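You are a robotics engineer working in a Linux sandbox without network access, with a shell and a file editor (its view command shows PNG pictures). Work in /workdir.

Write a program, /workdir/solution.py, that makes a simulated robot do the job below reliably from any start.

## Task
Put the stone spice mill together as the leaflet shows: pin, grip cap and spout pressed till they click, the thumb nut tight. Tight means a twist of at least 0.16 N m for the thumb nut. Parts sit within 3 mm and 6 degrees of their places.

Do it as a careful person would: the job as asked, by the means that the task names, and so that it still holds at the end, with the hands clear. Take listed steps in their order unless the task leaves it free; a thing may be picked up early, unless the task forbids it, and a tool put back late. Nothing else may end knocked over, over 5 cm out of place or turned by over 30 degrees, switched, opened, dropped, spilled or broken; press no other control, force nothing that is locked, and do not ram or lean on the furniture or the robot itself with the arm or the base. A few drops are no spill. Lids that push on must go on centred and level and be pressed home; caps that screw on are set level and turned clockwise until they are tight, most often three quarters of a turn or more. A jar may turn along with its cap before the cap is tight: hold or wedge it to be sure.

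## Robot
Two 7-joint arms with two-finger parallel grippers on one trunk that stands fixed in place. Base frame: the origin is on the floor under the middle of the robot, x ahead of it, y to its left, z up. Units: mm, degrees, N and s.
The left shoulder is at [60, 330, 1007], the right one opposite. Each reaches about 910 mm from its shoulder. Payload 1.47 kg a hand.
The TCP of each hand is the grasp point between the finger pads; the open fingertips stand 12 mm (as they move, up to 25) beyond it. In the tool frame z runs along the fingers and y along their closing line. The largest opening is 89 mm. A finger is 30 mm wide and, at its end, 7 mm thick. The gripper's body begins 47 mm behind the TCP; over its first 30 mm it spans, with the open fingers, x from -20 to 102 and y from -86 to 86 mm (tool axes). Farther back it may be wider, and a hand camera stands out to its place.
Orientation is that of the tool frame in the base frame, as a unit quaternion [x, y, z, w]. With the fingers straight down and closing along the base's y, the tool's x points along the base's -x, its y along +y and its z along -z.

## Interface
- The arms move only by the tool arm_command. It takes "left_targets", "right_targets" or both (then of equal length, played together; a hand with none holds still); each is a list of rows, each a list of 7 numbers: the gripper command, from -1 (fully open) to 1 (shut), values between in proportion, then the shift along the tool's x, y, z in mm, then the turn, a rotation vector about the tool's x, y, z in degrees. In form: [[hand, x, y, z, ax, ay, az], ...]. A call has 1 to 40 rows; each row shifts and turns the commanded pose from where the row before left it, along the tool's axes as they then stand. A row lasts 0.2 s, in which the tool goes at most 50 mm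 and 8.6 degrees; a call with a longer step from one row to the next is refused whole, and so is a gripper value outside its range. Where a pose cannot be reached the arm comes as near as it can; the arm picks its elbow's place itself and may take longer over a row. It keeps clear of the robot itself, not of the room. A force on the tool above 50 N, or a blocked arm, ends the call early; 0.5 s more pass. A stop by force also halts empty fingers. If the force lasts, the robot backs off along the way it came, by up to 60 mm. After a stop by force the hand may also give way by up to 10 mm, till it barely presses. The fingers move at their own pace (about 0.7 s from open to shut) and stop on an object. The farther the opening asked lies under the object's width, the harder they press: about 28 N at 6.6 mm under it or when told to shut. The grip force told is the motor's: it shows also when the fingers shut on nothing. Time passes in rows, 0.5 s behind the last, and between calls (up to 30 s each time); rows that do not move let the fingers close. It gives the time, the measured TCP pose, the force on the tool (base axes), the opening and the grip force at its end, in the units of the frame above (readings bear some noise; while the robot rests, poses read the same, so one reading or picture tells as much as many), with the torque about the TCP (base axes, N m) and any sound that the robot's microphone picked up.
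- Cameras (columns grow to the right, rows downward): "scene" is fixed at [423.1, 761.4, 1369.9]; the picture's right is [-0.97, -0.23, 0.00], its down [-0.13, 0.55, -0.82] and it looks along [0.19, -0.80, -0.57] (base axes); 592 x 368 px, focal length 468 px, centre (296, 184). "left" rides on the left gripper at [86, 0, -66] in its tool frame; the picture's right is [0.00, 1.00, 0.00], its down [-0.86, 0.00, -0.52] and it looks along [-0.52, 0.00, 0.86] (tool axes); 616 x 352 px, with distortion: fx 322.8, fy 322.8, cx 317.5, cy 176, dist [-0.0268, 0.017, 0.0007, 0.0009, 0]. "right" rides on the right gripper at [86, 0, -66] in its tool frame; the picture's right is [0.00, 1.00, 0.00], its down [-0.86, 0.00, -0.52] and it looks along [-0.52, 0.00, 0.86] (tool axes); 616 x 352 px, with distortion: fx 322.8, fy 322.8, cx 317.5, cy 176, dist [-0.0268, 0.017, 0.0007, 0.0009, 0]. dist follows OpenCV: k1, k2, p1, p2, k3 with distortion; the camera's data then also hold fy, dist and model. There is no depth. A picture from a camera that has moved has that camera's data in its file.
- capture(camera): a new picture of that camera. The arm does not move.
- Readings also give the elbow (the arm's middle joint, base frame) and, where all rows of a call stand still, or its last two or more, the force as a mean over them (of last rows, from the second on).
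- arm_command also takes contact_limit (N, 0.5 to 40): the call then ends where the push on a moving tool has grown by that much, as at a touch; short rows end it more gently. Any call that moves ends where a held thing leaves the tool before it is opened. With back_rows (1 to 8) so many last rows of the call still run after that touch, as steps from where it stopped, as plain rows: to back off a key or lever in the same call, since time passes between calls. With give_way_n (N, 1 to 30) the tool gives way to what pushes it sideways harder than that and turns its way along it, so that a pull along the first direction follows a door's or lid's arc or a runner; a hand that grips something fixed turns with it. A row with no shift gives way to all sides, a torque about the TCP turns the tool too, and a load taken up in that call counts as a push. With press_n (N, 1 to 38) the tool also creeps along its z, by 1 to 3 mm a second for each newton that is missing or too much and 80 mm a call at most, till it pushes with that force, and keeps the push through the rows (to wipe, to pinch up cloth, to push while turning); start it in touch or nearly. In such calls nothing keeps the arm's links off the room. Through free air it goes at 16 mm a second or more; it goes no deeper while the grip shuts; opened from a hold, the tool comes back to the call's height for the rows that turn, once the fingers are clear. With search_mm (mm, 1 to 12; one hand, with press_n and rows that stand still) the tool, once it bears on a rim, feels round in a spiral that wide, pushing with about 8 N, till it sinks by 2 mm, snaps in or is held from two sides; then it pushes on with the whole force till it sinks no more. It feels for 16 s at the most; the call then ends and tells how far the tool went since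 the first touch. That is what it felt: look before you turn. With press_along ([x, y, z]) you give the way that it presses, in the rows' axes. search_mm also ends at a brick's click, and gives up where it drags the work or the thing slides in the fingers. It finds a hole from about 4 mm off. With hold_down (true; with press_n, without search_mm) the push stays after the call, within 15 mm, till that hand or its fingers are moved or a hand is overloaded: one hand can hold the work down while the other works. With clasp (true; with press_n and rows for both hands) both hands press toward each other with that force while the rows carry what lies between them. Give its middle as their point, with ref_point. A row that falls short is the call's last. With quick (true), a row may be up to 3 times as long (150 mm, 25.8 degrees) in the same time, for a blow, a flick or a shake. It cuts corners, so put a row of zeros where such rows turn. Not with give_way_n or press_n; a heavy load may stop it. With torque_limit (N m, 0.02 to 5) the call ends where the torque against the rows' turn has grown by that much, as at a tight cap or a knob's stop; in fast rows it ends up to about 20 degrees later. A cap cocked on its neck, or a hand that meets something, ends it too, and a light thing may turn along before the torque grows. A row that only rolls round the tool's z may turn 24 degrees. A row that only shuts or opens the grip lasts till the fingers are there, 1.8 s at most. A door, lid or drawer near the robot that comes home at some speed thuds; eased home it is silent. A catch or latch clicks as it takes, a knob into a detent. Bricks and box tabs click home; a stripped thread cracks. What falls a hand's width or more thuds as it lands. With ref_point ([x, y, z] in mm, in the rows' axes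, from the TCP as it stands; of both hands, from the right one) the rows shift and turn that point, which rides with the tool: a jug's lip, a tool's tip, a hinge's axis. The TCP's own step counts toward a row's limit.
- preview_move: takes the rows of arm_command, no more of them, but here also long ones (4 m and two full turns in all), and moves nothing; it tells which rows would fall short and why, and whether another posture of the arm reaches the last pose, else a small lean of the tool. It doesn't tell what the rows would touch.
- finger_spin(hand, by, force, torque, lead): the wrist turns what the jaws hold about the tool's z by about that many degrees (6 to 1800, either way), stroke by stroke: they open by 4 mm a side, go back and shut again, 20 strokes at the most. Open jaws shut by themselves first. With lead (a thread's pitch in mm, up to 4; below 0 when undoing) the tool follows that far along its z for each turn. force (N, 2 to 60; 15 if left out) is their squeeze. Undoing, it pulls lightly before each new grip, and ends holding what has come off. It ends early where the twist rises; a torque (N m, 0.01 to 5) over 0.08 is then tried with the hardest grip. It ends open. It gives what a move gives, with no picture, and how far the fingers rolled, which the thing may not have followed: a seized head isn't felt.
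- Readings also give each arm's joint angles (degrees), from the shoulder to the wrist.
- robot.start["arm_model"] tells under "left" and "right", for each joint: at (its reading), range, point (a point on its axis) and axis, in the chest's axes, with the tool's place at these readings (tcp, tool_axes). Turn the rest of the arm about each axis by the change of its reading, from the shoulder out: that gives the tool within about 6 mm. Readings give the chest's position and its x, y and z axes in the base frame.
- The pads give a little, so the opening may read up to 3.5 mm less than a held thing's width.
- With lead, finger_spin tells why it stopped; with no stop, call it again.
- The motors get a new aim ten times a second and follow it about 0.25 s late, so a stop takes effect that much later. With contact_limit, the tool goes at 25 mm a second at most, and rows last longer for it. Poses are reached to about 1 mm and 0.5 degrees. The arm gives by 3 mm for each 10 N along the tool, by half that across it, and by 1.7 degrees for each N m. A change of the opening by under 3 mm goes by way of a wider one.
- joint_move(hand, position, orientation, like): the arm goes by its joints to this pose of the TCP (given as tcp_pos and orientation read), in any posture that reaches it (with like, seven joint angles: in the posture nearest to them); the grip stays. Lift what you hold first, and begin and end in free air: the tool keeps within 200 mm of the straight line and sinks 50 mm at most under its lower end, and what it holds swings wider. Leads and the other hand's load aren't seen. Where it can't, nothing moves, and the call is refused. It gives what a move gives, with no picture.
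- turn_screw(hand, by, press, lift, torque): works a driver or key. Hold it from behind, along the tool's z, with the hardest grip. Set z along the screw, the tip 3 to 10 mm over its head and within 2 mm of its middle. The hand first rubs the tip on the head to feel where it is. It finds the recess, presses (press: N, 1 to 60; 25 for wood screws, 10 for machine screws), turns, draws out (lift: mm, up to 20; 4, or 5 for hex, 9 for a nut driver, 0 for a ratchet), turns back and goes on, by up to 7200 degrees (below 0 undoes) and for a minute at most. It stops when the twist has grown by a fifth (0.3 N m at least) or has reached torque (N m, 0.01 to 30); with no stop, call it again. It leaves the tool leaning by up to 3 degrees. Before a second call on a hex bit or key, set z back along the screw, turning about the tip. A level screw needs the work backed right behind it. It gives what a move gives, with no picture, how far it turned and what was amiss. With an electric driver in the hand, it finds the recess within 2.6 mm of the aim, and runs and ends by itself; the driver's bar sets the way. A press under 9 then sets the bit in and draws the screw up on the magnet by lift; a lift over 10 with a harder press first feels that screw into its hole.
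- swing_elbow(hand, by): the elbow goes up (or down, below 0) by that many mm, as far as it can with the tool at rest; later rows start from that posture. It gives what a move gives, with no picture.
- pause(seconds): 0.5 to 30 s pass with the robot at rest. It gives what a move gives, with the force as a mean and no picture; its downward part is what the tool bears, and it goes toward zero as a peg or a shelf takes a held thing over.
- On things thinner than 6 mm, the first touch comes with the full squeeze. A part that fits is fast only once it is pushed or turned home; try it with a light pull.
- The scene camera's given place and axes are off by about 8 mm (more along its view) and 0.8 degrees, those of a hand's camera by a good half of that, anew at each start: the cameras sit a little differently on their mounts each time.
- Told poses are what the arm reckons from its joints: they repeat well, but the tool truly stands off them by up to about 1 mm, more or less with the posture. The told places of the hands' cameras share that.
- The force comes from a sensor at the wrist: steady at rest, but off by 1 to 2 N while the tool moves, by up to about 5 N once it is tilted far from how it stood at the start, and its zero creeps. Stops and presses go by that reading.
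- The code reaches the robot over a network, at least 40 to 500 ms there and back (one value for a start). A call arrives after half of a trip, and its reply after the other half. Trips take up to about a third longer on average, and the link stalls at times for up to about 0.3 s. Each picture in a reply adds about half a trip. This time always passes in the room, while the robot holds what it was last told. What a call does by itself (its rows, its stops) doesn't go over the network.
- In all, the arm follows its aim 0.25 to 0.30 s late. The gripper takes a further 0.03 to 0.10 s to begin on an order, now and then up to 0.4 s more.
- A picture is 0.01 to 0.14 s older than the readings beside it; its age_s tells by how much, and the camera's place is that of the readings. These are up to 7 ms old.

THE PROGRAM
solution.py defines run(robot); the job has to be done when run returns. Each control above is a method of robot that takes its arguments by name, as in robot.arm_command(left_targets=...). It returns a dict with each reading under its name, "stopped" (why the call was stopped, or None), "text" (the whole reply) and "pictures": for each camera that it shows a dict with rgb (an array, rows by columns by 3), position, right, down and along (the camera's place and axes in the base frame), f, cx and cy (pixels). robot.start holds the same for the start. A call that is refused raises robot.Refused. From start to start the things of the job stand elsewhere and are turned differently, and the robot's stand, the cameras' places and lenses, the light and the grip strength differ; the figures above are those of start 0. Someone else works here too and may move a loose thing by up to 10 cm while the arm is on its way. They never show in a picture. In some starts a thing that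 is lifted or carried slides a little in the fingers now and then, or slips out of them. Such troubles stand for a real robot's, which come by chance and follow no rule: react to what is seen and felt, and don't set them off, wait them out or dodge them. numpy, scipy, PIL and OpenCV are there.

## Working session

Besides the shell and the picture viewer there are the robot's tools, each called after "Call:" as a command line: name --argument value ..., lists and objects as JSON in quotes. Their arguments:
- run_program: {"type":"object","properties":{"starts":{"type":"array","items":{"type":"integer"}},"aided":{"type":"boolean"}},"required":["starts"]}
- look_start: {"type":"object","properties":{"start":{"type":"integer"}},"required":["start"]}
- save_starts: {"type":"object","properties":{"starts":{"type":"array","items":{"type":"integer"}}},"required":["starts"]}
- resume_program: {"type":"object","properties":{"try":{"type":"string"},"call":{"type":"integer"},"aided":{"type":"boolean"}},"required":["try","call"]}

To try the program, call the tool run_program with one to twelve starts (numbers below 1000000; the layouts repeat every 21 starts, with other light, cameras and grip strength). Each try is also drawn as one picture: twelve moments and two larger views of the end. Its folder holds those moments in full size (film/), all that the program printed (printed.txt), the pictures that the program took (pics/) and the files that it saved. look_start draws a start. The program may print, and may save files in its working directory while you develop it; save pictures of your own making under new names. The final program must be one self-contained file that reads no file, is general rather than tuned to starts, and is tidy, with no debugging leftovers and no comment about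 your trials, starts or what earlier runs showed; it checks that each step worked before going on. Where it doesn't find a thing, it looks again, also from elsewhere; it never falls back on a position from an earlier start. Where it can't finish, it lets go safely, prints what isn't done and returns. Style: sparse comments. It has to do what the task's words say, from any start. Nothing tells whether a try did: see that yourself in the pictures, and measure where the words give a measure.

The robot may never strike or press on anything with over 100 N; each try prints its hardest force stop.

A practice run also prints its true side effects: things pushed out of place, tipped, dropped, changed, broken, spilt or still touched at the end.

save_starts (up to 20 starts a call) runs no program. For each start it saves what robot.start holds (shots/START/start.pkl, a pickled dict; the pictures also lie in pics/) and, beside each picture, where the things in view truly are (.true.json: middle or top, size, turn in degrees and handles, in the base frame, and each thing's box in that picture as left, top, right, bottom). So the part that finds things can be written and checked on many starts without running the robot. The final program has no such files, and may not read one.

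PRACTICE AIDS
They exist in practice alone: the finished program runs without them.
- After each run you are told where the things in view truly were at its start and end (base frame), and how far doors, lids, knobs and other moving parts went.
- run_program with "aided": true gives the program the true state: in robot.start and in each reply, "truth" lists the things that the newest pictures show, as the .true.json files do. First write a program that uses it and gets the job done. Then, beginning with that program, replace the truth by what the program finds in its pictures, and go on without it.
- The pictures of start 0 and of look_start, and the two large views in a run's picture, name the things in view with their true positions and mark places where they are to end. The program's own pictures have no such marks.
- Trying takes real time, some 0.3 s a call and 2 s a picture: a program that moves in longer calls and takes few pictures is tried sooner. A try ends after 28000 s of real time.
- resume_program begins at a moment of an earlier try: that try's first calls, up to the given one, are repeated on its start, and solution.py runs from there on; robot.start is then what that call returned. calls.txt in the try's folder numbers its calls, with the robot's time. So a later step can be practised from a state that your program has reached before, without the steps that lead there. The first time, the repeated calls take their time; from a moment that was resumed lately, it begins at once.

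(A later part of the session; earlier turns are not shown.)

```bash
cd /workdir/dev; cat 24_scene.py
```

```text
def matches(views, name, at, reach, screens):
    """For each view: the thing's visible edge points, their normals, where the picture has them, and how clearly."""
    found = []
    for view in views:
        points, tangents = view.outline(SHAPES[name], at, screens)
        if len(points) > 5:
            pixels, normals = view.trace(at, points, tangents)
            found.append((view, points, normals, *view.snap(pixels, normals, reach)))
    return found


def misfit(found, at, mount=None):
    errors = [np.sum((view.project(at @ points, mount and view.tool @ mount) - pixels) * normals, 1)
              for view, points, normals, pixels, _ in found]
    return np.concatenate(errors), np.concatenate([clear * np.where(points[:, 2] == 0, 0.35, 1) for _, points, _, _, clear in found])


def refine(views, name, at, spreads, screens=(), pivot=None):
    for reach in (3, 2, 1.5):
        found = matches(views, name, at, reach, screens)
        if found:
            at = moved(at, solve(lambda change: misfit(found, moved(at, change, pivot)), spreads), pivot)
    return at


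def judge(views, name, at, screens=()):
    """How surely the pictures show the thing there (0 to 1), and the share of it that they can show."""
    total = weight = best = 0
    for view, points, normals, pixels, clear in matches(views, name, at, 2, screens):
        error = np.sum((view.project(at @ points) - pixels) * normals, 1)
        edges = np.mean(np.minimum(2 * clear, 1) * np.exp(-(error / 1.1) ** 2))
        share = min(1, len(points) / min(300, len(SHAPES[name].edges(at.inverse @ view.eye.p)[0])))
        body = view.cover([at @ b for b in SHAPES[name].bodies])
        free = ~view.fingers & ~view.cover([place @ b for shape, place in screens for b in shape.bodies])
        inner, outer = swell(body, -1) & ~view.fingers, swell(body, 5) & ~swell(body, 2) & free
        if (inner & free).sum() > 0.3 * inner.sum():
            inner &= free
        tone = view.tone(name)
        colour = min(1, tone[inner].sum() / (inner.sum() + 1) / FILLS.get(name, 0.7)) * (1 - tone[outer].sum() / (outer.sum() + 5))
        total, weight, best = total + share ** 2 * edges * colour, weight + share ** 2, max(best, share)
    return total / (weight + 0.05), best


def scan(view, name, at, reach, screens=(), tone=None):
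    """The best fit of the thing shifted level by up to the reach in pixels: its score and its frame."""
    shape = SHAPES[name]
    points, tangents = view.outline(shape, at, screens) if tone is None else shape.edges(at.inverse @ view.eye.p)
    if len(points) < 8:
        return 0, at
    every = len(points) // 90 + 1
    score = view.slide(*view.trace(at, points[::every], tangents[::every]), reach)
    if tone is not None:
        bodies = [view.project(at @ body) for body in shape.bodies]
        low, high = np.floor(np.vstack(bodies).min(0)).astype(int) - 6, np.ceil(np.vstack(bodies).max(0)).astype(int) + 7
        if (high - low).max() > 700:
            return 0, at
        mask = np.zeros((high - low)[::-1], np.uint8)
        for body in bodies:
            cv2.fillConvexPoly(mask, cv2.convexHull(np.round(body - low).astype(np.int32)), 1)
        area = window(tone, low - reach, high + reach)
        inner, outer = (cv2.matchTemplate(area, (m / m.sum()).astype(np.float32), cv2.TM_CCORR)
                        for m in (mask, swell(mask, 5) & ~swell(mask, 2)))
        score = (np.maximum(score, 0) + 0.1) * np.minimum(1, inner / FILLS.get(name, 0.7)) * (1 - outer)
    shift = np.array(np.unravel_index(score.argmax(), score.shape))[::-1] - reach
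    middle = np.mean(at @ points, 0)
    return score.max(), at + (view.ground(view.project(middle) + shift, middle[2]) - middle)


def twist(views, name, at, screens):
    """The thing turned about its axis to fit what tells its ends apart."""
    def score(frame):
        total = 0
        for view in views:
            points, tangents = view.outline(SHAPES[name], frame, screens)
            telling = points[:, 2] > (30 if name == "stone" else 0)
            if telling.any():
                total += view.slide(*view.trace(frame, points[telling], tangents[telling]), 1).max() * telling.sum()
        return total

    if name == "stone":
        at, _ = max((fit_stone(view, at, 3, 90, screens) for view in views), key=itemgetter(1))
    return max((at, at @ Frame(R=spin(180))), key=score)


def settle(views, name, at, screens):
    """Tips and lifts a thing for as long as it fits the pictures better: how sure it then is, and its frame."""
    def fit(guess):
        guess = refine(views, name, guess, [3] * 6, screens, Frame(guess @ SHAPES[name].middle))
        return judge(views, name, guess, screens)[0], guess

    best = fit(at)
    for _ in range(4):
        middle = Frame(best[1] @ SHAPES[name].middle)
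        ray = unit(views[0].eye.p - middle.p)
        changes = [[*2 * ray, *16 * spin(a)[0]] for a in range(0, 360, 45)] + [[*rise * ray, 0, 0, 0] for rise in (-6, 6, 12)]
        step = max((fit(moved(best[1], change, middle)) for change in changes), key=first)
        if step[0] < best[0] + 0.02:
            break
        best = step
    return best


def plumb(view, name, at, heights, screens):
    """The thing moved up or down to where it fits the picture best, and how sure that is."""
    _, height = max((scan(view, name, at + h * UP, 1, screens)[0] - abs(h) / 300, h) for h in heights)
    found = refine([view], name, at + height * UP, [0.1, 0.1, 2, 0, 0, name in KEYED], screens)
    return found, judge([view], name, found, screens)[0]


def fit_stone(view, at, within, swing, screens):
    """The stone's frame from the dark keyhole in its speckled top, and how sure that is."""
    points, normals = keyhole()
    screens = [*screens, (SHAPES["stone"], at)]
    shown = view.clear(at @ (points + 2 * normals + 1.1 * UP), screens) & view.clear(at @ (points - 2 * normals + 3 * UP), screens)
    if shown.sum() < 20:
        return at, 0
    points, normals, shade = points[shown], normals[shown], np.log(view.rgb.sum(-1) + 40)
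    best, spans = np.zeros(3), np.array([within, within, swing])
    for step, gap in ((1.5, 1.8), (0.6, 1), (0.25, 0.7), (0.1, 0.6)):
        steps = step * np.array([1, 1, 2])
        grid = best + steps * list(product(*(range(-n, n + 1) for n in np.ceil(spans / steps).astype(int))))
        turns, shifts = np.array([spin(-angle) for angle in grid[:, 2]]), (grid * LEVEL)[:, None]
        soft = cv2.GaussianBlur(shade, (0, 0), 0.6 * gap * view.focal[0] / np.linalg.norm(view.eye.p - at.p))
        outer, inner = (view.sample(soft, view.project(at @ ((points + side * normals) @ turns + shifts))) for side in (gap, -gap))
        score = np.clip(outer - inner, -0.5, 0.5).mean(1)
        best, spans = grid[score.argmax()], 1.2 * steps
    return at @ Frame(best * LEVEL, spin(best[2])), 1.6 * score.max()


def seeds_of(mask, cell):
    """Pixels spread over a mask, one for each of its patches that is about a cell wide."""
    v, u = np.nonzero(swell(swell(mask, -1), 1))
    pixels, seeds = np.c_[u, v].astype(float), []
    while len(pixels):
        middle = pixels[0]
        for _ in range(2):
            middle = pixels[np.abs(pixels - middle).max(1) <= cell].mean(0)
        near = np.abs(pixels - middle).max(1) <= cell
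        if near.sum() > 12:
            seeds.append(middle)
        near[0] = True
        pixels = pixels[~near]
    return seeds


def postures(name, fallen):
    """The ways in which a part can come to rest."""
    if not fallen:
        return [spin(yaw) for yaw in range(0, 1 if name == "stone" else KEYED.get(name, 1), 10)]
    return [spin(yaw) @ turn(tip) for tip, period in FALLS.get(name, ()) for yaw in range(0, period, 12)]


def posed(name, R, middle, floor):
    shape = SHAPES[name]
    return Frame([*(middle - R @ shape.middle)[:2], floor - (shape.points @ R[2]).min() * (R[2, 2] < 0.999)], R)


class Scene(World):
    """Finds the things in the pictures of the hands' cameras."""

    def screens(self, *skip):
        return [(SHAPES[name], at) for name, at in self.things.items() if name not in skip]

    def spreads(self, name, at, height=0):
        return [3, 3, height, 0, 0, 3 if name in KEYED or at.tilt > 6 else 0]

    def track(self, view, name, at, within=8, swing=0, height=0):
        """The thing's frame as the picture shows it near the expected one, and how sure that is."""
        screens = self.screens(name)
        if name == "stone":
            return fit_stone(view, at, within, swing, screens)
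        reach = int(within * view.focal[0] / np.linalg.norm(at @ SHAPES[name].middle - view.eye.p)) + 1
        tries = [moved(at, [0, 0, 0, 0, 0, angle]) for angle in np.arange(-swing, swing + 1, 3)]
        _, found = max((scan(view, name, guess, reach, screens) for guess in tries), key=first)
        found = refine([view], name, found, self.spreads(name, at, height), screens)
        return found, judge([view], name, found, screens)[0]

    def support(self, name, place_at):
        """The highest top under a thing, and whose it is; place_at gives the thing's place at a height."""
        return max(((solid[6], other) for other in self.things if other not in (name, "leaflet") for solid in self.solids_of(other)
                    if outside(place_at(solid[6])[None], solid)[0] < 0), default=(self.table_z, None))

    def candidates(self, views, name, turns, screens, floor=None):
        """Places where the thing may be, the surest first: free on a floor, or else on top of other things."""
        shape, rough = SHAPES[name], []
        size = np.linalg.norm(shape.high - shape.low) / 2
        for view in views:
            taken = view.cover([at @ body for other, at in screens for body in other.bodies], 1)
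            tone = view.tone(name) * ~taken if floor else view.tone(name)
            cell = int(np.clip(0.8 * size * view.focal[0] / (view.eye.p[2] - self.table_z), 14, 70))
            for seed in seeds_of(tone > 0.5, cell):
                level = floor or self.support(name, lambda z: view.ground(seed, z + shape.middle[2]))[0]
                middle = view.ground(seed, level + shape.middle[2])
                if np.linalg.norm(middle - view.eye.p) < (750 if floor else 450) and (self.corners is None or self.inset(middle) > -15):
                    rough.append(max((scan(view, name, posed(name, R, middle, level), cell + 4, tone=tone) for R in turns), key=first))
        fits = []
        for score, at in sorted(rough, key=lambda fit: -fit[0])[:10 if floor else 25]:
            if score > 0.08 and not any(np.linalg.norm(at.p - other.p) < 3 and np.allclose(at.R, other.R, atol=0.15) for _, other in fits):
                at = refine(views, name, at, self.spreads(name, at), screens)
                fits.append((judge(views, name, at, screens)[0], at))
        return sorted(fits, key=lambda fit: -fit[0])

    def overlaps(self, name, at):
        """Whether a thing in that frame would be partly inside another."""
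        shape = SHAPES[name]
        points = at @ (shape.middle + 0.7 * (shape.points - shape.middle))
        return any(other.inside(place.inverse @ points).mean() > 0.06 for other, place in self.screens(name))

    def locate(self, views, name, fallen):
        """How sure the best fit of a loose thing is, and its frame; one that has fallen can be anywhere, any way up."""
        screens, fits = self.screens(name), [(0, None)]
        homes = [(2, self.things["rest"] @ Frame(ON_REST[name]))] if name in ON_REST and "rest" in self.things else []
        if fallen and name in SEATS and self.seat(name):
            homes.append((1, self.seat(name)))
        for (weight, home), view in product(homes, views):
            at = refine(views, name, self.track(view, name, home)[0], self.spreads(name, home), screens)
            if np.linalg.norm(home.p - at.p) < 3 * weight:
                fits.append((weight * judge(views, name, at, screens)[0], at))
        turns = postures(name, False) + postures(name, True) * fallen
        for floor in (self.table_z, None)[:1 + fallen]:
            if max(fits, key=first)[0] < 0.5:
                found = self.candidates(views, name, turns, screens, floor)
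                if len(views) > 1 and fallen and found and found[0][0] < 0.65 and name in SEATS:
                    found += [(sure - 0.1, at) for sure, at in (settle(views, name, at, screens) for _, at in found[:3])]
                fits += [(sure, at) for sure, at in found if not self.overlaps(name, at)]
        return max(fits, key=first)

    def find(self, views, name, least=0.28, fallen=False):
        """Notes where a loose thing is; tells whether it was found."""
        sure, at = self.locate(views, name, fallen)
        LOG("find", name, round(sure, 2), at and at.p.round(1), at and round(at.tilt), at and POSE(name, at))
        if sure < least:
            return False
        if name in FLIPPABLE and at.tilt > 90:
            at = at @ Frame([0, 0, SHAPES[name].high[2]], turn(UPSIDE_DOWN))
        if at.tilt < 7:
            at = Frame(at.p, spin(at.yaw))
            if KEYED.get(name) == 360:
                at = twist(views, name, at, self.screens(name))
        self.put(name, at)
        self.carriers[name] = self.support(name, lambda z: at.p)[1] if at.p[2] > self.table_z + 3 else None
        return True

    def find_mill(self, views):
        """The mill's frame and how sure that is; until the table is known, at any height."""
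        known, best, screens = "base" in self.things, (0, None), self.screens("base", *self.riders("base"))
        for rise, view in product([0] if known else [0, -15, 15, -30, 30, -45, 45, -60, 60], views):
            for _, at in self.candidates([view], "tray", [np.eye(3)], screens, self.table_z + rise)[:1]:
                at = refine([view], "tray", at, [3, 3, 0 if known else 8, 0, 0, 0], screens)
                _, at = max((scan(view, "base", Frame(at.p, spin(yaw)), 2) for yaw in range(0, 360, 3)), key=first)
                at = refine(views, "base", at, [2, 2, 0 if known else 3, 0, 0, 2], screens)
                best = max(best, (judge(views, "base", at, screens)[0], at), key=first)
            if best[0] > 0.45:
                break
        return best

    def find_table(self, views):
        """The table's corners: the rectangle round all that has its colour and hangs together with the mill."""
        centre, offsets = self.things["base"].p, np.arange(-700, 701, 4.0)
        grid = np.stack(np.meshgrid(centre[0] + offsets, centre[1] + offsets, self.table_z), -1)[:, :, 0]
        votes = np.zeros(grid.shape[:2])
        for view in views:
            pixels = view.project(grid)
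            votes += view.sample(view.tone("table"), pixels) * view.within(pixels)
        near = np.linalg.norm(grid - centre, axis=-1) < 170
        _, labels = cv2.connectedComponents((swell(swell(votes > 0.7, -2), 2) | near).astype(np.uint8))
        mine = (labels == labels[near][0]) & (votes > 0.7)
        self.corners = cv2.boxPoints(cv2.minAreaRect(grid[mine][:, :2].astype(np.float32))).astype(float)

    def find_leaflet(self, views):
        """The leaflet leans at a far edge of the table: its frame, from where its paper meets the table's colour."""
        rim = np.array([(x, 0, 0, 0, -1, 0) for x in range(-200, 201, 20)]
                       + [(210 * side, y, 0, side, 0, 0) for y in range(10, 160, 20) for side in (1, -1)], float)
        offsets = np.array(list(product(range(-150, 151, 6), range(-330, -60, 6), [1.5])))
        best = -np.inf, None
        for a, b in zip(self.corners, np.roll(self.corners, 1, 0)):
            back = unit((a + b) / 2 - self.corners.mean(0))
            if back @ unit(self.corners.mean(0)) < 0.4:
                continue
            for angle in (-4, 0, 4):
                edge = Frame([*(a + b) / 2, self.table_z], spin(np.degrees(np.arctan2(back[1], back[0])) - 90 + angle))
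                places, R, score = edge @ offsets, edge.R @ turn([60, 0, 0]), 0
                for view, side in product(views, (1, -1)):
                    pixels = view.project(places[:, None] + (rim[:, :3] + 5 * side * rim[:, 3:]) @ R.T)
                    score = score + side * (view.sample(view.tone("table"), pixels) * view.within(pixels)).sum(1)
                best = max(best, (score.max(), Frame(places[score.argmax()], R)), key=first)
        return best[0] / len(rim), refine(views, "leaflet", best[1], [3, 3, 0, 0, 0, 1], self.screens())


def finger_edges(view):
    lines = FINGER_LINES if view.width > 20 else FINGER_LINES[:3]
    points = np.vstack([stations(np.array(a), np.array(b), 1.2) for a, b in lines]) + [0, view.width / 2, fingertip(view.width)]
    tangents = np.vstack([np.tile(unit(np.subtract(b, a)), (len(stations(np.array(a), np.array(b), 1.2)), 1)) for a, b in lines])
    points, tangents = (np.vstack([half, half * [1, -1, 1]]) for half in (points, tangents))
    pixels, normals = view.trace(view.tool, points, tangents)
    shown = view.within(pixels)
    return points[shown], pixels[shown], normals[shown]


def calibrate(hand, finger_views, mill_views=(), mill=None):
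    """Fits the camera's mount to the fingers' outlines, and also to the mill once that is found."""
    if mill is None:
        fits = []
        for depth in np.arange(-27, 27.1, 1.5):
            hand.mount = MOUNT @ Frame([0, 0, depth])
            score = sum(view.slide(*finger_edges(view)[1:], 45) for view in finger_views)
            fits.append((score.max(), depth, *np.unravel_index(score.argmax(), score.shape)))
        _, depth, row, column = max(fits)
        scale = ((MOUNT.inverse @ [8, 0, 15])[2] - depth) / finger_views[0].focal[0]
        hand.mount = MOUNT @ Frame([(45 - column) * scale, (45 - row) * scale, depth])
    for reach in (5, 3, 2, 2) if mill is None else (4, 3, 2, 2):
        found = matches(mill_views, "base", mill, reach, ())
        fingers = [(view, points, normals, *view.snap(pixels, normals, reach))
                   for view in finger_views for points, pixels, normals in [finger_edges(view)]]

        def residuals(change):
            mount = hand.mount @ Frame(change[:3], turn(change[3:6]))
            parts = [misfit([match], match[0].tool, mount) for match in fingers]
            if found:
                errors, weights = misfit(found, moved(mill, change[6:]), mount)
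                parts.append((errors, 0.3 * weights))
            return [np.concatenate(column) for column in zip(*parts)]

        change = solve(residuals, [9, 9, 9, 0.3, 0.3, 0.3] + ([3, 3, 3, 0, 0, 2] if found else [0] * 6))
        hand.mount = hand.mount @ Frame(change[:3], turn(change[3:6]))
        mill = mill and moved(mill, change[6:])
    return mill


def table_tint(views, table_z):
    """The table's colour in this camera: the bluest that covers much of the ground ahead."""
    grid = np.stack(np.meshgrid(np.arange(400, 950, 6.0), np.arange(-350, 350, 6.0), table_z), -1).reshape(-1, 3)
    tints = []
    for view in views:
        pixels = view.project(grid)
        u, v = pixels[view.within(pixels)].astype(int).T
        tints.append(view.tint[v, u][view.rgb[v, u, 1] > 60])
    tints = np.vstack(tints)
    warmth = tints.sum(1)
    return np.median(tints[warmth < np.percentile(warmth, 4) + 0.16], 0)
```

```bash
cd /workdir/dev; cat 30_hand.py 40_plan.py
```

```text
class Trouble(Exception):
    """A step did not work out as planned."""


class Hand:
    def __init__(self, robot, name, world):
        self.robot, self.name, self.world = robot, name, world
        self.side = 1 if name == "left" else -1
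        start = robot.start
        self.shoulder = np.add(start["chest position"], start["arm_model"][name]["point"][0])
        self.asked, self.parked, self.clicked = FULL_OPEN, False, False
        self.part = self.hold = self.span = self.table_tint = None
        self.mount = MOUNT
        self.note(start)
        self.aim = self.tool

    def note(self, reply):
        place, orientation, self.force, self.torque, self.joints = (
            np.array(reply[f"{self.name}_{key}"], float) for key in ("tcp_pos", "orientation", "wrist_force", "torque", "joint angles"))
        self.tool = Frame(place, Rotation.from_quat(orientation).as_matrix())
        self.width, self.stopped = float(reply[f"{self.name}_gripper_width"]), reply.get("stopped")
        self.clicked |= bool(re.search("heard:.*(snap|click)", reply.get("text", "")))
        NOTE(self, reply)

    def look(self):
        reply = self.robot.capture(camera=self.name)
        SAVE(self, reply)
        return View(reply["pictures"][self.name], self)

    def radial(self, p):
        return np.degrees(np.arctan2(p[1] - self.shoulder[1], p[0] - self.shoulder[0]))

    def bearing(self, tool):
        return wrap(tool.heading - self.radial(tool.p))

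    def stretch(self, tool):
        return np.linalg.norm(wrist_of(tool, self.shoulder)[0] - self.shoulder)

    def balls(self, tool, width, load=False):
        balls = [carried(tool, hand_balls(round(min(width, FULL_OPEN)))), arm_balls(tool, self.shoulder)]
        if load and self.part:
            balls.append(carried(tool @ self.hold, part_balls(self.part)))
        return np.vstack(balls)

    def strain(self, tool, solids, width, rise):
        """How awkward a pose is that is reached from straight above; infinite where it cannot be had."""
        bearing, stretch = abs(self.bearing(tool)), max(self.stretch(tool), self.stretch(tool + rise * UP))
        if bearing > 130 or not 250 < stretch < FULL_SPAN:
            return np.inf
        balls = self.balls(tool, width)
        gap = self.world.gap(balls, solids)
        if gap < 1:
            return np.inf
        across = max(0, -self.side * tool.p[1] - 60) / 25
        return (2.5 * max(0, 5 - gap) + self.world.overhang(balls) / 8 + (bearing / 70) ** 2 + across
                + max(0, stretch - 600) / 15 + max(0, stretch - EASY_SPAN) + self.parked / 2)

    def line(self, a, b, step=30, swing=7):
        """Poses from a to b; the wrist rolls the way round that its last joint allows."""
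        bearing = self.bearing(a)
        if a is self.aim:
            bearing = self.side * self.joints[6] + wrap(bearing - self.side * self.joints[6])
        begin, end = self.radial(a.p) + bearing, self.radial(b.p) + self.bearing(b)
        if abs(wrap(end - begin)) < 10:
            end = begin + wrap(end - begin)
        start = spin(-begin) @ a.R
        lean = turn_of(start.T @ spin(-end) @ b.R)
        angle = abs(end - begin) + np.linalg.norm(lean)
        count = int(max(1, np.ceil(np.linalg.norm(b.p - a.p) / step), np.ceil(angle / swing)))
        return [Frame(a.p + (b.p - a.p) * t, spin(begin + (end - begin) * t) @ start @ turn(lean * t))
                for t in np.arange(1, count + 1) / count]

    def send(self, steps, **options):
        """Plays steps of the tool; tells whether they were stopped. Raises Trouble when the held part is gone."""
        rows = [[float(np.clip(1 - 2 * self.asked / FULL_OPEN, -1, 1)), *map(float, step)] for step in steps]
        for i in range(0, len(rows), 40):
            self.note(self.robot.arm_command(**{f"{self.name}_targets": rows[i:i + 40]}, **options))
            TRACE(self, rows[i:i + 40], options)
            if self.stopped:
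                break
        if self.stopped or "press_n" in options or self.miss(self.aim) > 3:
            self.aim = self.tool
        elif np.any(steps):
            trust = min(1, 0.3 + np.linalg.norm(np.array(steps)[:, :3], axis=1).sum() / 200)
            self.aim = self.aim + trust * (self.tool.p - self.aim.p)
        if self.part and self.width < self.span - 4.5:
            name, self.part = self.part, None
            self.world.last_seen[name] = self.tool.p
            raise Trouble(f"the {TITLES[name]} slipped out of the fingers")
        return bool(self.stopped)

    def follow(self, poses, wait=0, rest=0, **options):
        steps, most = [], 3 if options.get("quick") else 1
        for pose in poses:
            shift, swing = self.aim.R.T @ (pose.p - self.aim.p), turn_of(self.aim.R.T @ pose.R)
            count = int(max(1, np.ceil(np.linalg.norm(shift) / 45 / most), np.ceil(np.linalg.norm(swing) / 8.4 / most)))
            steps += [[*turn(swing * k / count).T @ shift / count, *swing / count] for k in range(count)]
            self.aim = pose
        return self.send([STILL] * wait + steps + [STILL] * rest, **options)

    def move(self, goal, step=15, **options):
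        return self.follow(self.line(self.aim, goal, step), **options)

    def descend(self, goal, careful=(0,), limit=5):
        """Goes over the goal and straight down to it, slowly near the careful heights; tells whether it touched."""
        height = self.aim.p[2] - goal.p[2]
        poses = self.line(self.aim, goal + height * UP, 4, 2)
        while height > 0:
            height = max(0, height - (1.5 if any(-3 < height - h < 7 for h in careful) else 4.5))
            poses.append(goal + height * UP)
        return self.follow(poses, contact_limit=limit)

    def press(self, force, poses=(), **options):
        return self.follow(poses, rest=5, press_n=force, press_along=(self.tool.R.T @ -UP).tolist(), **options)

    def rise(self, height, step=12):
        self.move(self.within_reach(self.aim + height * UP, FULL_SPAN), step, rest=2)

    def miss(self, goal):
        return np.linalg.norm(goal.p - self.tool.p) + np.linalg.norm(turn_of(goal.R.T @ self.tool.R))

    def open_to(self, width, rows=2):
        self.asked = width
        self.send([STILL] * rows)

    def within_reach(self, tool, span=EASY_SPAN):
        for _ in range(4):
            excess = self.stretch(tool) - span
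            if excess <= 0:
                break
            tool = tool + (excess + 1) * unit((self.shoulder - tool.p) * LEVEL)
        return tool

    def ways(self, goal):
        """Ways to the goal, the lowest first; a part stays near the table for as far as there is room."""
        here, low = self.aim, max(self.aim.p[2], goal.p[2])
        if np.linalg.norm((goal.p - here.p)[:2]) > 50:
            low = max(low, self.world.table_z + (70 if self.part else 140))
        else:
            yield [here, goal]
        if self.part and goal.p[2] > here.p[2] + 70:
            solids, size = self.world.solids(), SHAPES[self.part].high[0]
            for height, share, over in product((12, 35), np.arange(0.8, 0.1, -0.1), (0, 25)):
                bend = here + share * (goal.p - here.p) * LEVEL + height * UP
                if self.world.side_gap((bend @ self.hold).p, solids) > size + 20:
                    yield [here, here + height * UP, bend, Frame([*bend.p[:2], low + over], goal.R), goal + over * UP, goal]
        for height, back in [*product((0, 25, 50, 80, 120, 170, 230), [0]), *product((60, 150, 260), [120])]:
            up = [Frame([*t.p[:2], low + height], t.R) for t in (here, goal)]
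            inward = [t + back * unit((self.shoulder - t.p) * LEVEL) for t in up if back]
            yield [here, up[0], *inward, up[1], goal]

    def path(self, stops, step, swing):
        span = max(EASY_SPAN, self.stretch(stops[0]), self.stretch(stops[-1]))
        return [self.within_reach(t, span + 0.5) for a, b in zip(stops, stops[1:]) if np.any(a.p != b.p) or b is stops[-1]
                for t in self.line(a, b, step, swing)]

    def route(self, goal):
        solids, width, best = self.world.solids(), max(self.width, self.asked), (-3, None)
        ends = [(t.p[:2], min(4, self.world.gap(self.balls(t, width, True), solids)) - 1) for t in (self.aim, goal)]
        for stops in self.ways(goal):
            slack = 0
            for t in self.path(stops, 12, 5):
                need = min(18, *[gap + 0.2 * np.linalg.norm(t.p[:2] - p) for p, gap in ends])
                slack = min(slack, self.world.gap(self.balls(t, width, True), solids) - need)
                if slack <= best[0]:
                    break
            best = max(best, (slack, stops), key=first)
            if slack >= 0:
                break
        if best[1] is None:
            raise Trouble(f"the {self.name} hand has no free way")
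        return best[1]

    def travel(self, goal):
        self.parked, step = False, 25 if self.part else 40
        poses = self.path(self.route(goal), step, 7)
        poses[-1:] = self.line(poses[-2] if len(poses) > 1 else self.aim, goal, step / 3, 3)
        if self.follow(poses, rest=2):
            raise Trouble(f"the {self.name} hand was stopped on its way")
        if self.miss(goal) > 3:
            self.move(goal, rest=2)
        if self.miss(goal) > 8:
            raise Trouble(f"the {self.name} hand fell short")

    def park(self):
        """Goes to the side, and there takes the arm's plain posture again."""
        if self.parked:
            return
        home = Frame([350, self.side * 400, self.world.table_z + 300], attitude(0, 10))
        self.follow(self.path(self.route(home), 40, 7), rest=2)
        if self.stopped or np.linalg.norm(self.tool.p - home.p) > 80:
            raise Trouble(f"the {self.name} hand did not get out of the way")
        if abs(self.joints[2]) > 25 or self.miss(home) > 8:
            self.note(self.robot.joint_move(
                hand=self.name, position=home.p.tolist(), orientation=Rotation.from_matrix(home.R).as_quat().tolist(),
                like=[-14, -46, 0, 146, 0, 70, -14]))
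            TRACE(self, [], {"joint_move": 1})
            self.aim = self.tool
        self.parked = True


Grasp = namedtuple("Grasp", "cost hand width point tool key")
Landing = namedtuple("Landing", "cost place")
Move = namedtuple("Move", "cost name grasp stop slide", defaults=(np.inf, None, None, None, False))
DROPS = {"steel": (0, 4, 8, 12), "leather": (0, 4, 8, 12, 18)}
STEADY = {"pin": 4, "grip": 12, "bar": 20, "nut": 25, "stone": 25, "cap": 32, "spacer": 32}
ROOM_TO_GRASP, ROOM_TO_RELEASE = 14, 9

# Where to take hold of the heavy things to slide them: the stone by its peg, the mill by its tray's rim.
HANDLES = {
    "stone": [(8, (0, -45, 38), ANY, 0)],
    "base": [(4, spin(a) @ [84, 0, 0] + 89 * UP, (a + 90, a + 270), 0) for a in range(45, 316, 15)],
}


def leaning(lean):
    return ((lean - 14) / 12) ** 2


def holds_of(name, at):
    """Ways to hold a part as it stands or lies."""
    if at.tilt < 6 or name == "stone":
        return HOLDS[name]
    shape = SHAPES[name]
    size = shape.high - shape.low
    if name in KEYED:
        lines = zip(at.R.T, size)
    elif at.tilt < 170:
        lines = [(np.cross(UP, at.R[:, 2]), size[0]), (at.R[:, 2], size[2])]
    else:
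        lines = [(spin(a)[0], size[0]) for a in range(0, 180, 20)]
    holds = []
    for (line, width), depth in product(lines, (12, 6, 3.3, 1.2)):
        if abs(line[2]) < 0.4 and width < 70:
            across = np.degrees(np.arctan2(line[1], line[0])) - at.yaw + 90
            holds.append((width, at.inverse @ (at @ shape.middle - depth * UP), (across, across + 180), 12 / depth))
    return holds


class Planner:
    """Chooses the hand and its poses so that a part is taken and set down within reach and clear of all else."""

    def __init__(self, scene, hands):
        self.scene, self.hands, self.fine = scene, hands, False

    def headings(self):
        return range(0, 360, 5 if self.fine else 15)

    def rise(self, name, at):
        """How far a part has to be raised there to be in free air."""
        seat = name in SEATS and self.scene.seat(name)
        seated = seat and np.linalg.norm((seat.p - at.p) * [1, 1, 0.1]) < 8
        return 22 + (SEATS[name][2] + 12 * (name == "stone") if seated else 15 * (name == "pin"))

    def grasps(self, name, at, holds=None):
        fallen, rise, found = at.tilt > 6, self.rise(name, at), []
        solids = self.scene.solids([name] * fallen)
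        if name == "base":
            solids = solids[solids[:, 5] != SOLIDS["base"][1][4]]
        leans = range(-28 * fallen, 22 if name == "base" else 50, 3 if self.fine else 7)
        for hand, (index, (width, point, headings, penalty)), lean in product(self.hands, enumerate(holds or holds_of(name, at)), leans):
            for heading in headings or self.headings():
                tool = grasp_at(at @ point, width, at.yaw + heading, lean)
                cost = hand.strain(tool, solids, width + ROOM_TO_GRASP, rise) + penalty + leaning(lean)
                if cost < np.inf:
                    found.append(Grasp(cost, hand, width, point, tool, (hand.name, index, lean, heading * (name in KEYED))))
        return sorted(found, key=first)

    def landing(self, name, hand, hold, width, goal):
        """The best frame in which the hand lets go of the part at its goal."""
        solids, rise, best = self.scene.solids([name]), self.rise(name, goal), Landing(np.inf, None)
        yaws = [0] if goal.tilt > 0.5 else range(0, 360, KEYED[name]) if name in KEYED else self.headings()
        for drop in DROPS.get(name, (0,)):
            if drop / 2 > best.cost:
                break
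            places = [Frame(goal.p + drop * UP, goal.R @ spin(yaw)) for yaw in yaws]
            costs = [hand.strain(at @ hold.inverse, solids, width + ROOM_TO_RELEASE, rise - drop) + drop / 2 for at in places]
            best = min(best, *map(Landing, costs, places), key=first)
        return best

    def transfer(self, name, stop=None, grasps=None):
        """The best direct way to take a part to a stop, or else to its seat."""
        at, best, known = self.scene.things[name], Move(), {}
        for grasp in self.grasps(name, at) if grasps is None else grasps:
            if grasp.cost >= best.cost:
                break
            if grasp.key not in known:
                known[grasp.key] = self.landing(name, grasp.hand, grasp.tool.inverse @ at, grasp.width, stop or self.scene.seat(name)).cost
            best = min(best, Move(grasp.cost + known[grasp.key], name, grasp, stop), key=first)
        return best

    def free_spots(self, name, near, shun=None):
        """Places on the table with room round the part, the roomiest and nearest first."""
        scene, (_, _, length, width, radius, _) = self.scene, SOLIDS[name][0]
        radius += np.hypot(length, width)
        axes = [np.arange(a, b, 10) for a, b in zip(scene.corners.min(0), scene.corners.max(0))]
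        grid = np.stack(np.meshgrid(*axes, scene.table_z), -1).reshape(-1, 3)
        room = np.min([outside(grid, solid) for solid in scene.solids([name])] + [scene.inset(grid) + 5], 0) - radius
        if shun is not None:
            room = np.minimum(room, np.linalg.norm(grid - shun, axis=1) - 100)
        far = np.min([np.linalg.norm((grid - hand.shoulder)[:, :2], axis=1) for hand in self.hands], 0)
        cost = np.linalg.norm(grid - near, axis=1) / 25 + np.maximum(0, far - 620) / 4 - np.minimum(room, 55)
        spots = []
        for index in np.argsort(cost):
            if room[index] > 12 and far[index] > 380 and all(np.linalg.norm(grid[index] - other) > 70 for other in spots):
                spots.append(grid[index])
        return spots

    def supposing(self, name, at, then):
        """What a plan would cost if the thing stood in that frame."""
        before = dict(self.scene.things)
        self.scene.put(name, at)
        cost = then()
        self.scene.things = before
        return cost

    def relay(self, name):
        """The cheapest way by a stop on the table."""
        at, best = self.scene.things[name], Move()
        grasps = self.grasps(name, at)
        for spot in self.free_spots(name, (at.p + self.scene.seat(name).p) / 2)[:7 if grasps else 0]:
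            for yaw in range(0, KEYED.get(name, 1), 30):
                move = self.transfer(name, Frame(spot, spin(yaw)), grasps)
                if move.cost + 8 < best.cost:
                    onward = self.supposing(name, move.stop, lambda: self.transfer(name).cost)
                    best = min(best, move._replace(cost=move.cost + 8 + min(onward, 150)), key=first)
            if best.cost < 35:
                break
        return best

    def righting(self, name):
        """The move that turns a fallen part upright, or nearly so, or at least sets it down ready for that."""
        scene, at, best = self.scene, self.scene.things[name], Move()
        solids, spots = scene.solids([name]), self.free_spots(name, at.p)[:4]
        for grasp, lean in product(self.grasps(name, at), range(-42, 57, 7)):
            hand, hold = grasp.hand, grasp.tool.inverse @ at
            tilt = Frame(R=attitude(0, lean) @ hold.R).tilt
            tilt = min(tilt, 180 - tilt) if name in FLIPPABLE else tilt
            gain = tilt / 2 if tilt < STEADY.get(name, 45) else tilt / 2 - 10 if tilt < at.tilt - 68 else 90
            cost = grasp.cost + gain + leaning(lean) / 3
            if cost >= best.cost or gain == 90 and abs(tilt - at.tilt) > 4:
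                continue
            for (rank, spot), bearing in product(enumerate(spots), range(-120, 121, 30)):
                stop = posed(name, attitude(hand.radial(spot) + bearing, lean) @ hold.R, spot, scene.table_z)
                outward = (tilt > 60) * (1 + stop.R[:, 2] @ spin(hand.radial(spot))[:, 0])
                strain = hand.strain(stop @ hold.inverse, solids, grasp.width + ROOM_TO_RELEASE, 30)
                best = min(best, Move(cost + strain + rank + 8 * outward, name, grasp, stop), key=first)
        return best

    def access(self, name):
        """What it costs to get at a part and on with it."""
        at = self.scene.things[name]
        return self.transfer(name).cost if at.tilt < 6 else min((grasp.cost for grasp in self.grasps(name, at)), default=np.inf)

    def clearing(self, name):
        """The move that takes a loose part out of this one's way."""
        scene, at, best = self.scene, self.scene.things[name], Move()
        for other, place in list(scene.things.items()):
            if other in SEATS and other != name and not scene.carriers.get(other) and np.linalg.norm(place.p - at.p) < 130:
                grasps = self.grasps(other, place) if place.tilt < 6 else []
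                for spot in self.free_spots(other, place.p, at.p)[:3 if grasps else 0]:
                    move = self.transfer(other, Frame(spot, place.R), grasps)
                    if move.cost < best.cost:
                        onward = self.supposing(other, move.stop, lambda: self.access(name))
                        best = min(best, move._replace(cost=move.cost + onward + 15), key=first)
        return best

    def sliding(self, thing, name, distances, turns):
        """The slide of the stone or the mill along the table that best brings a part within reach."""
        scene, at, best = self.scene, self.scene.things[thing], Move()
        others, grasps = scene.solids([thing, *scene.riders(thing)]), self.grasps(thing, at, HANDLES[thing])[:40]
        rim = part_balls(thing)[part_balls(thing)[:, 2] > 0] * [1, 1, 0, 0] + [0, 0, 3, 0]
        room = min(2.5, scene.gap(carried(at, rim), others)) - 0.5
        for distance, angle, direction in product(distances, turns, range(0, 360, 30)):
            way = [Frame(at.p + t * distance * spin(direction)[:, 0], spin(t * angle) @ at.R) for t in (0.3, 0.6, 1, 1.15)]
            if scene.inset(way[-1].p) < 60 or any(scene.gap(carried(frame, rim), others) < room for frame in way):
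                continue
            stop = way[2]
            for grasp in grasps:
                pull = unit((stop @ grasp.point - at @ grasp.point) * LEVEL) @ unit((at @ grasp.point - at.p) * LEVEL)
                cost = grasp.cost + distance / 10 + abs(angle) / 5 + 8 * (1 - pull) + grasp.hand.strain(stop @ at.inverse @ grasp.tool, others, grasp.width + 14, 70)
                if cost < best.cost:
                    onward = self.supposing(thing, stop, lambda: self.access(name))
                    best = min(best, Move(cost + onward + 20, thing, grasp, stop, True), key=first)
                    break
        return best

    def choose(self, name):
        """The next move for a part; the roundabout ones are tried only while nothing easy has turned up."""
        plain = [(self.righting, 80)] if self.scene.things[name].tilt > 6 else [(self.transfer, 25), (self.relay, 45)]
        options = [(plan, fine, enough) for plan, enough in plain for fine in (False, True)]
        options += [(self.clearing, False, 60), (lambda name: self.sliding("base", name, (25, 42), (0,)), False, 80)]
        if name == "stone":
            options.insert(-2, (lambda name: self.sliding(name, name, (40, 80, 130), (0, 35, -35, 70, -70)), False, 70))
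        best = Move()
        for plan, self.fine, enough in options:
            best = min(best, plan(name), key=first)
            if best.cost < enough:
                break
        self.fine = True
        LOG("plan", name, round(best.cost, 1), best.name, best.grasp and (best.grasp.key, round(best.grasp.hand.bearing(best.grasp.tool))), best.stop and (best.stop.p.round(), round(best.stop.tilt)), best.slide)
        return best

    def strokes(self, point):
        """The hand, lean and headings for the longest clockwise stroke on the nut."""
        solids, best = self.scene.solids(["nut"]), (np.inf,)
        for hand, lean in product(self.hands, range(0, 31, 6)):
            headings = hand.radial(point) + np.arange(130, -131, -5)
            strains = np.array([hand.strain(grasp_at(point, 27, h, lean), solids, 27 + ROOM_TO_RELEASE, 25) for h in headings])
            for a, b in combinations(range(len(headings)), 2):
                best = min(best, (strains[a:b + 1].max() + lean / 10 + 500 / (b - a), hand, lean, headings[a], headings[b]), key=first)
        if best[0] == np.inf:
            raise Trouble("no hand can turn the thumb nut")
        return best[1:]
```

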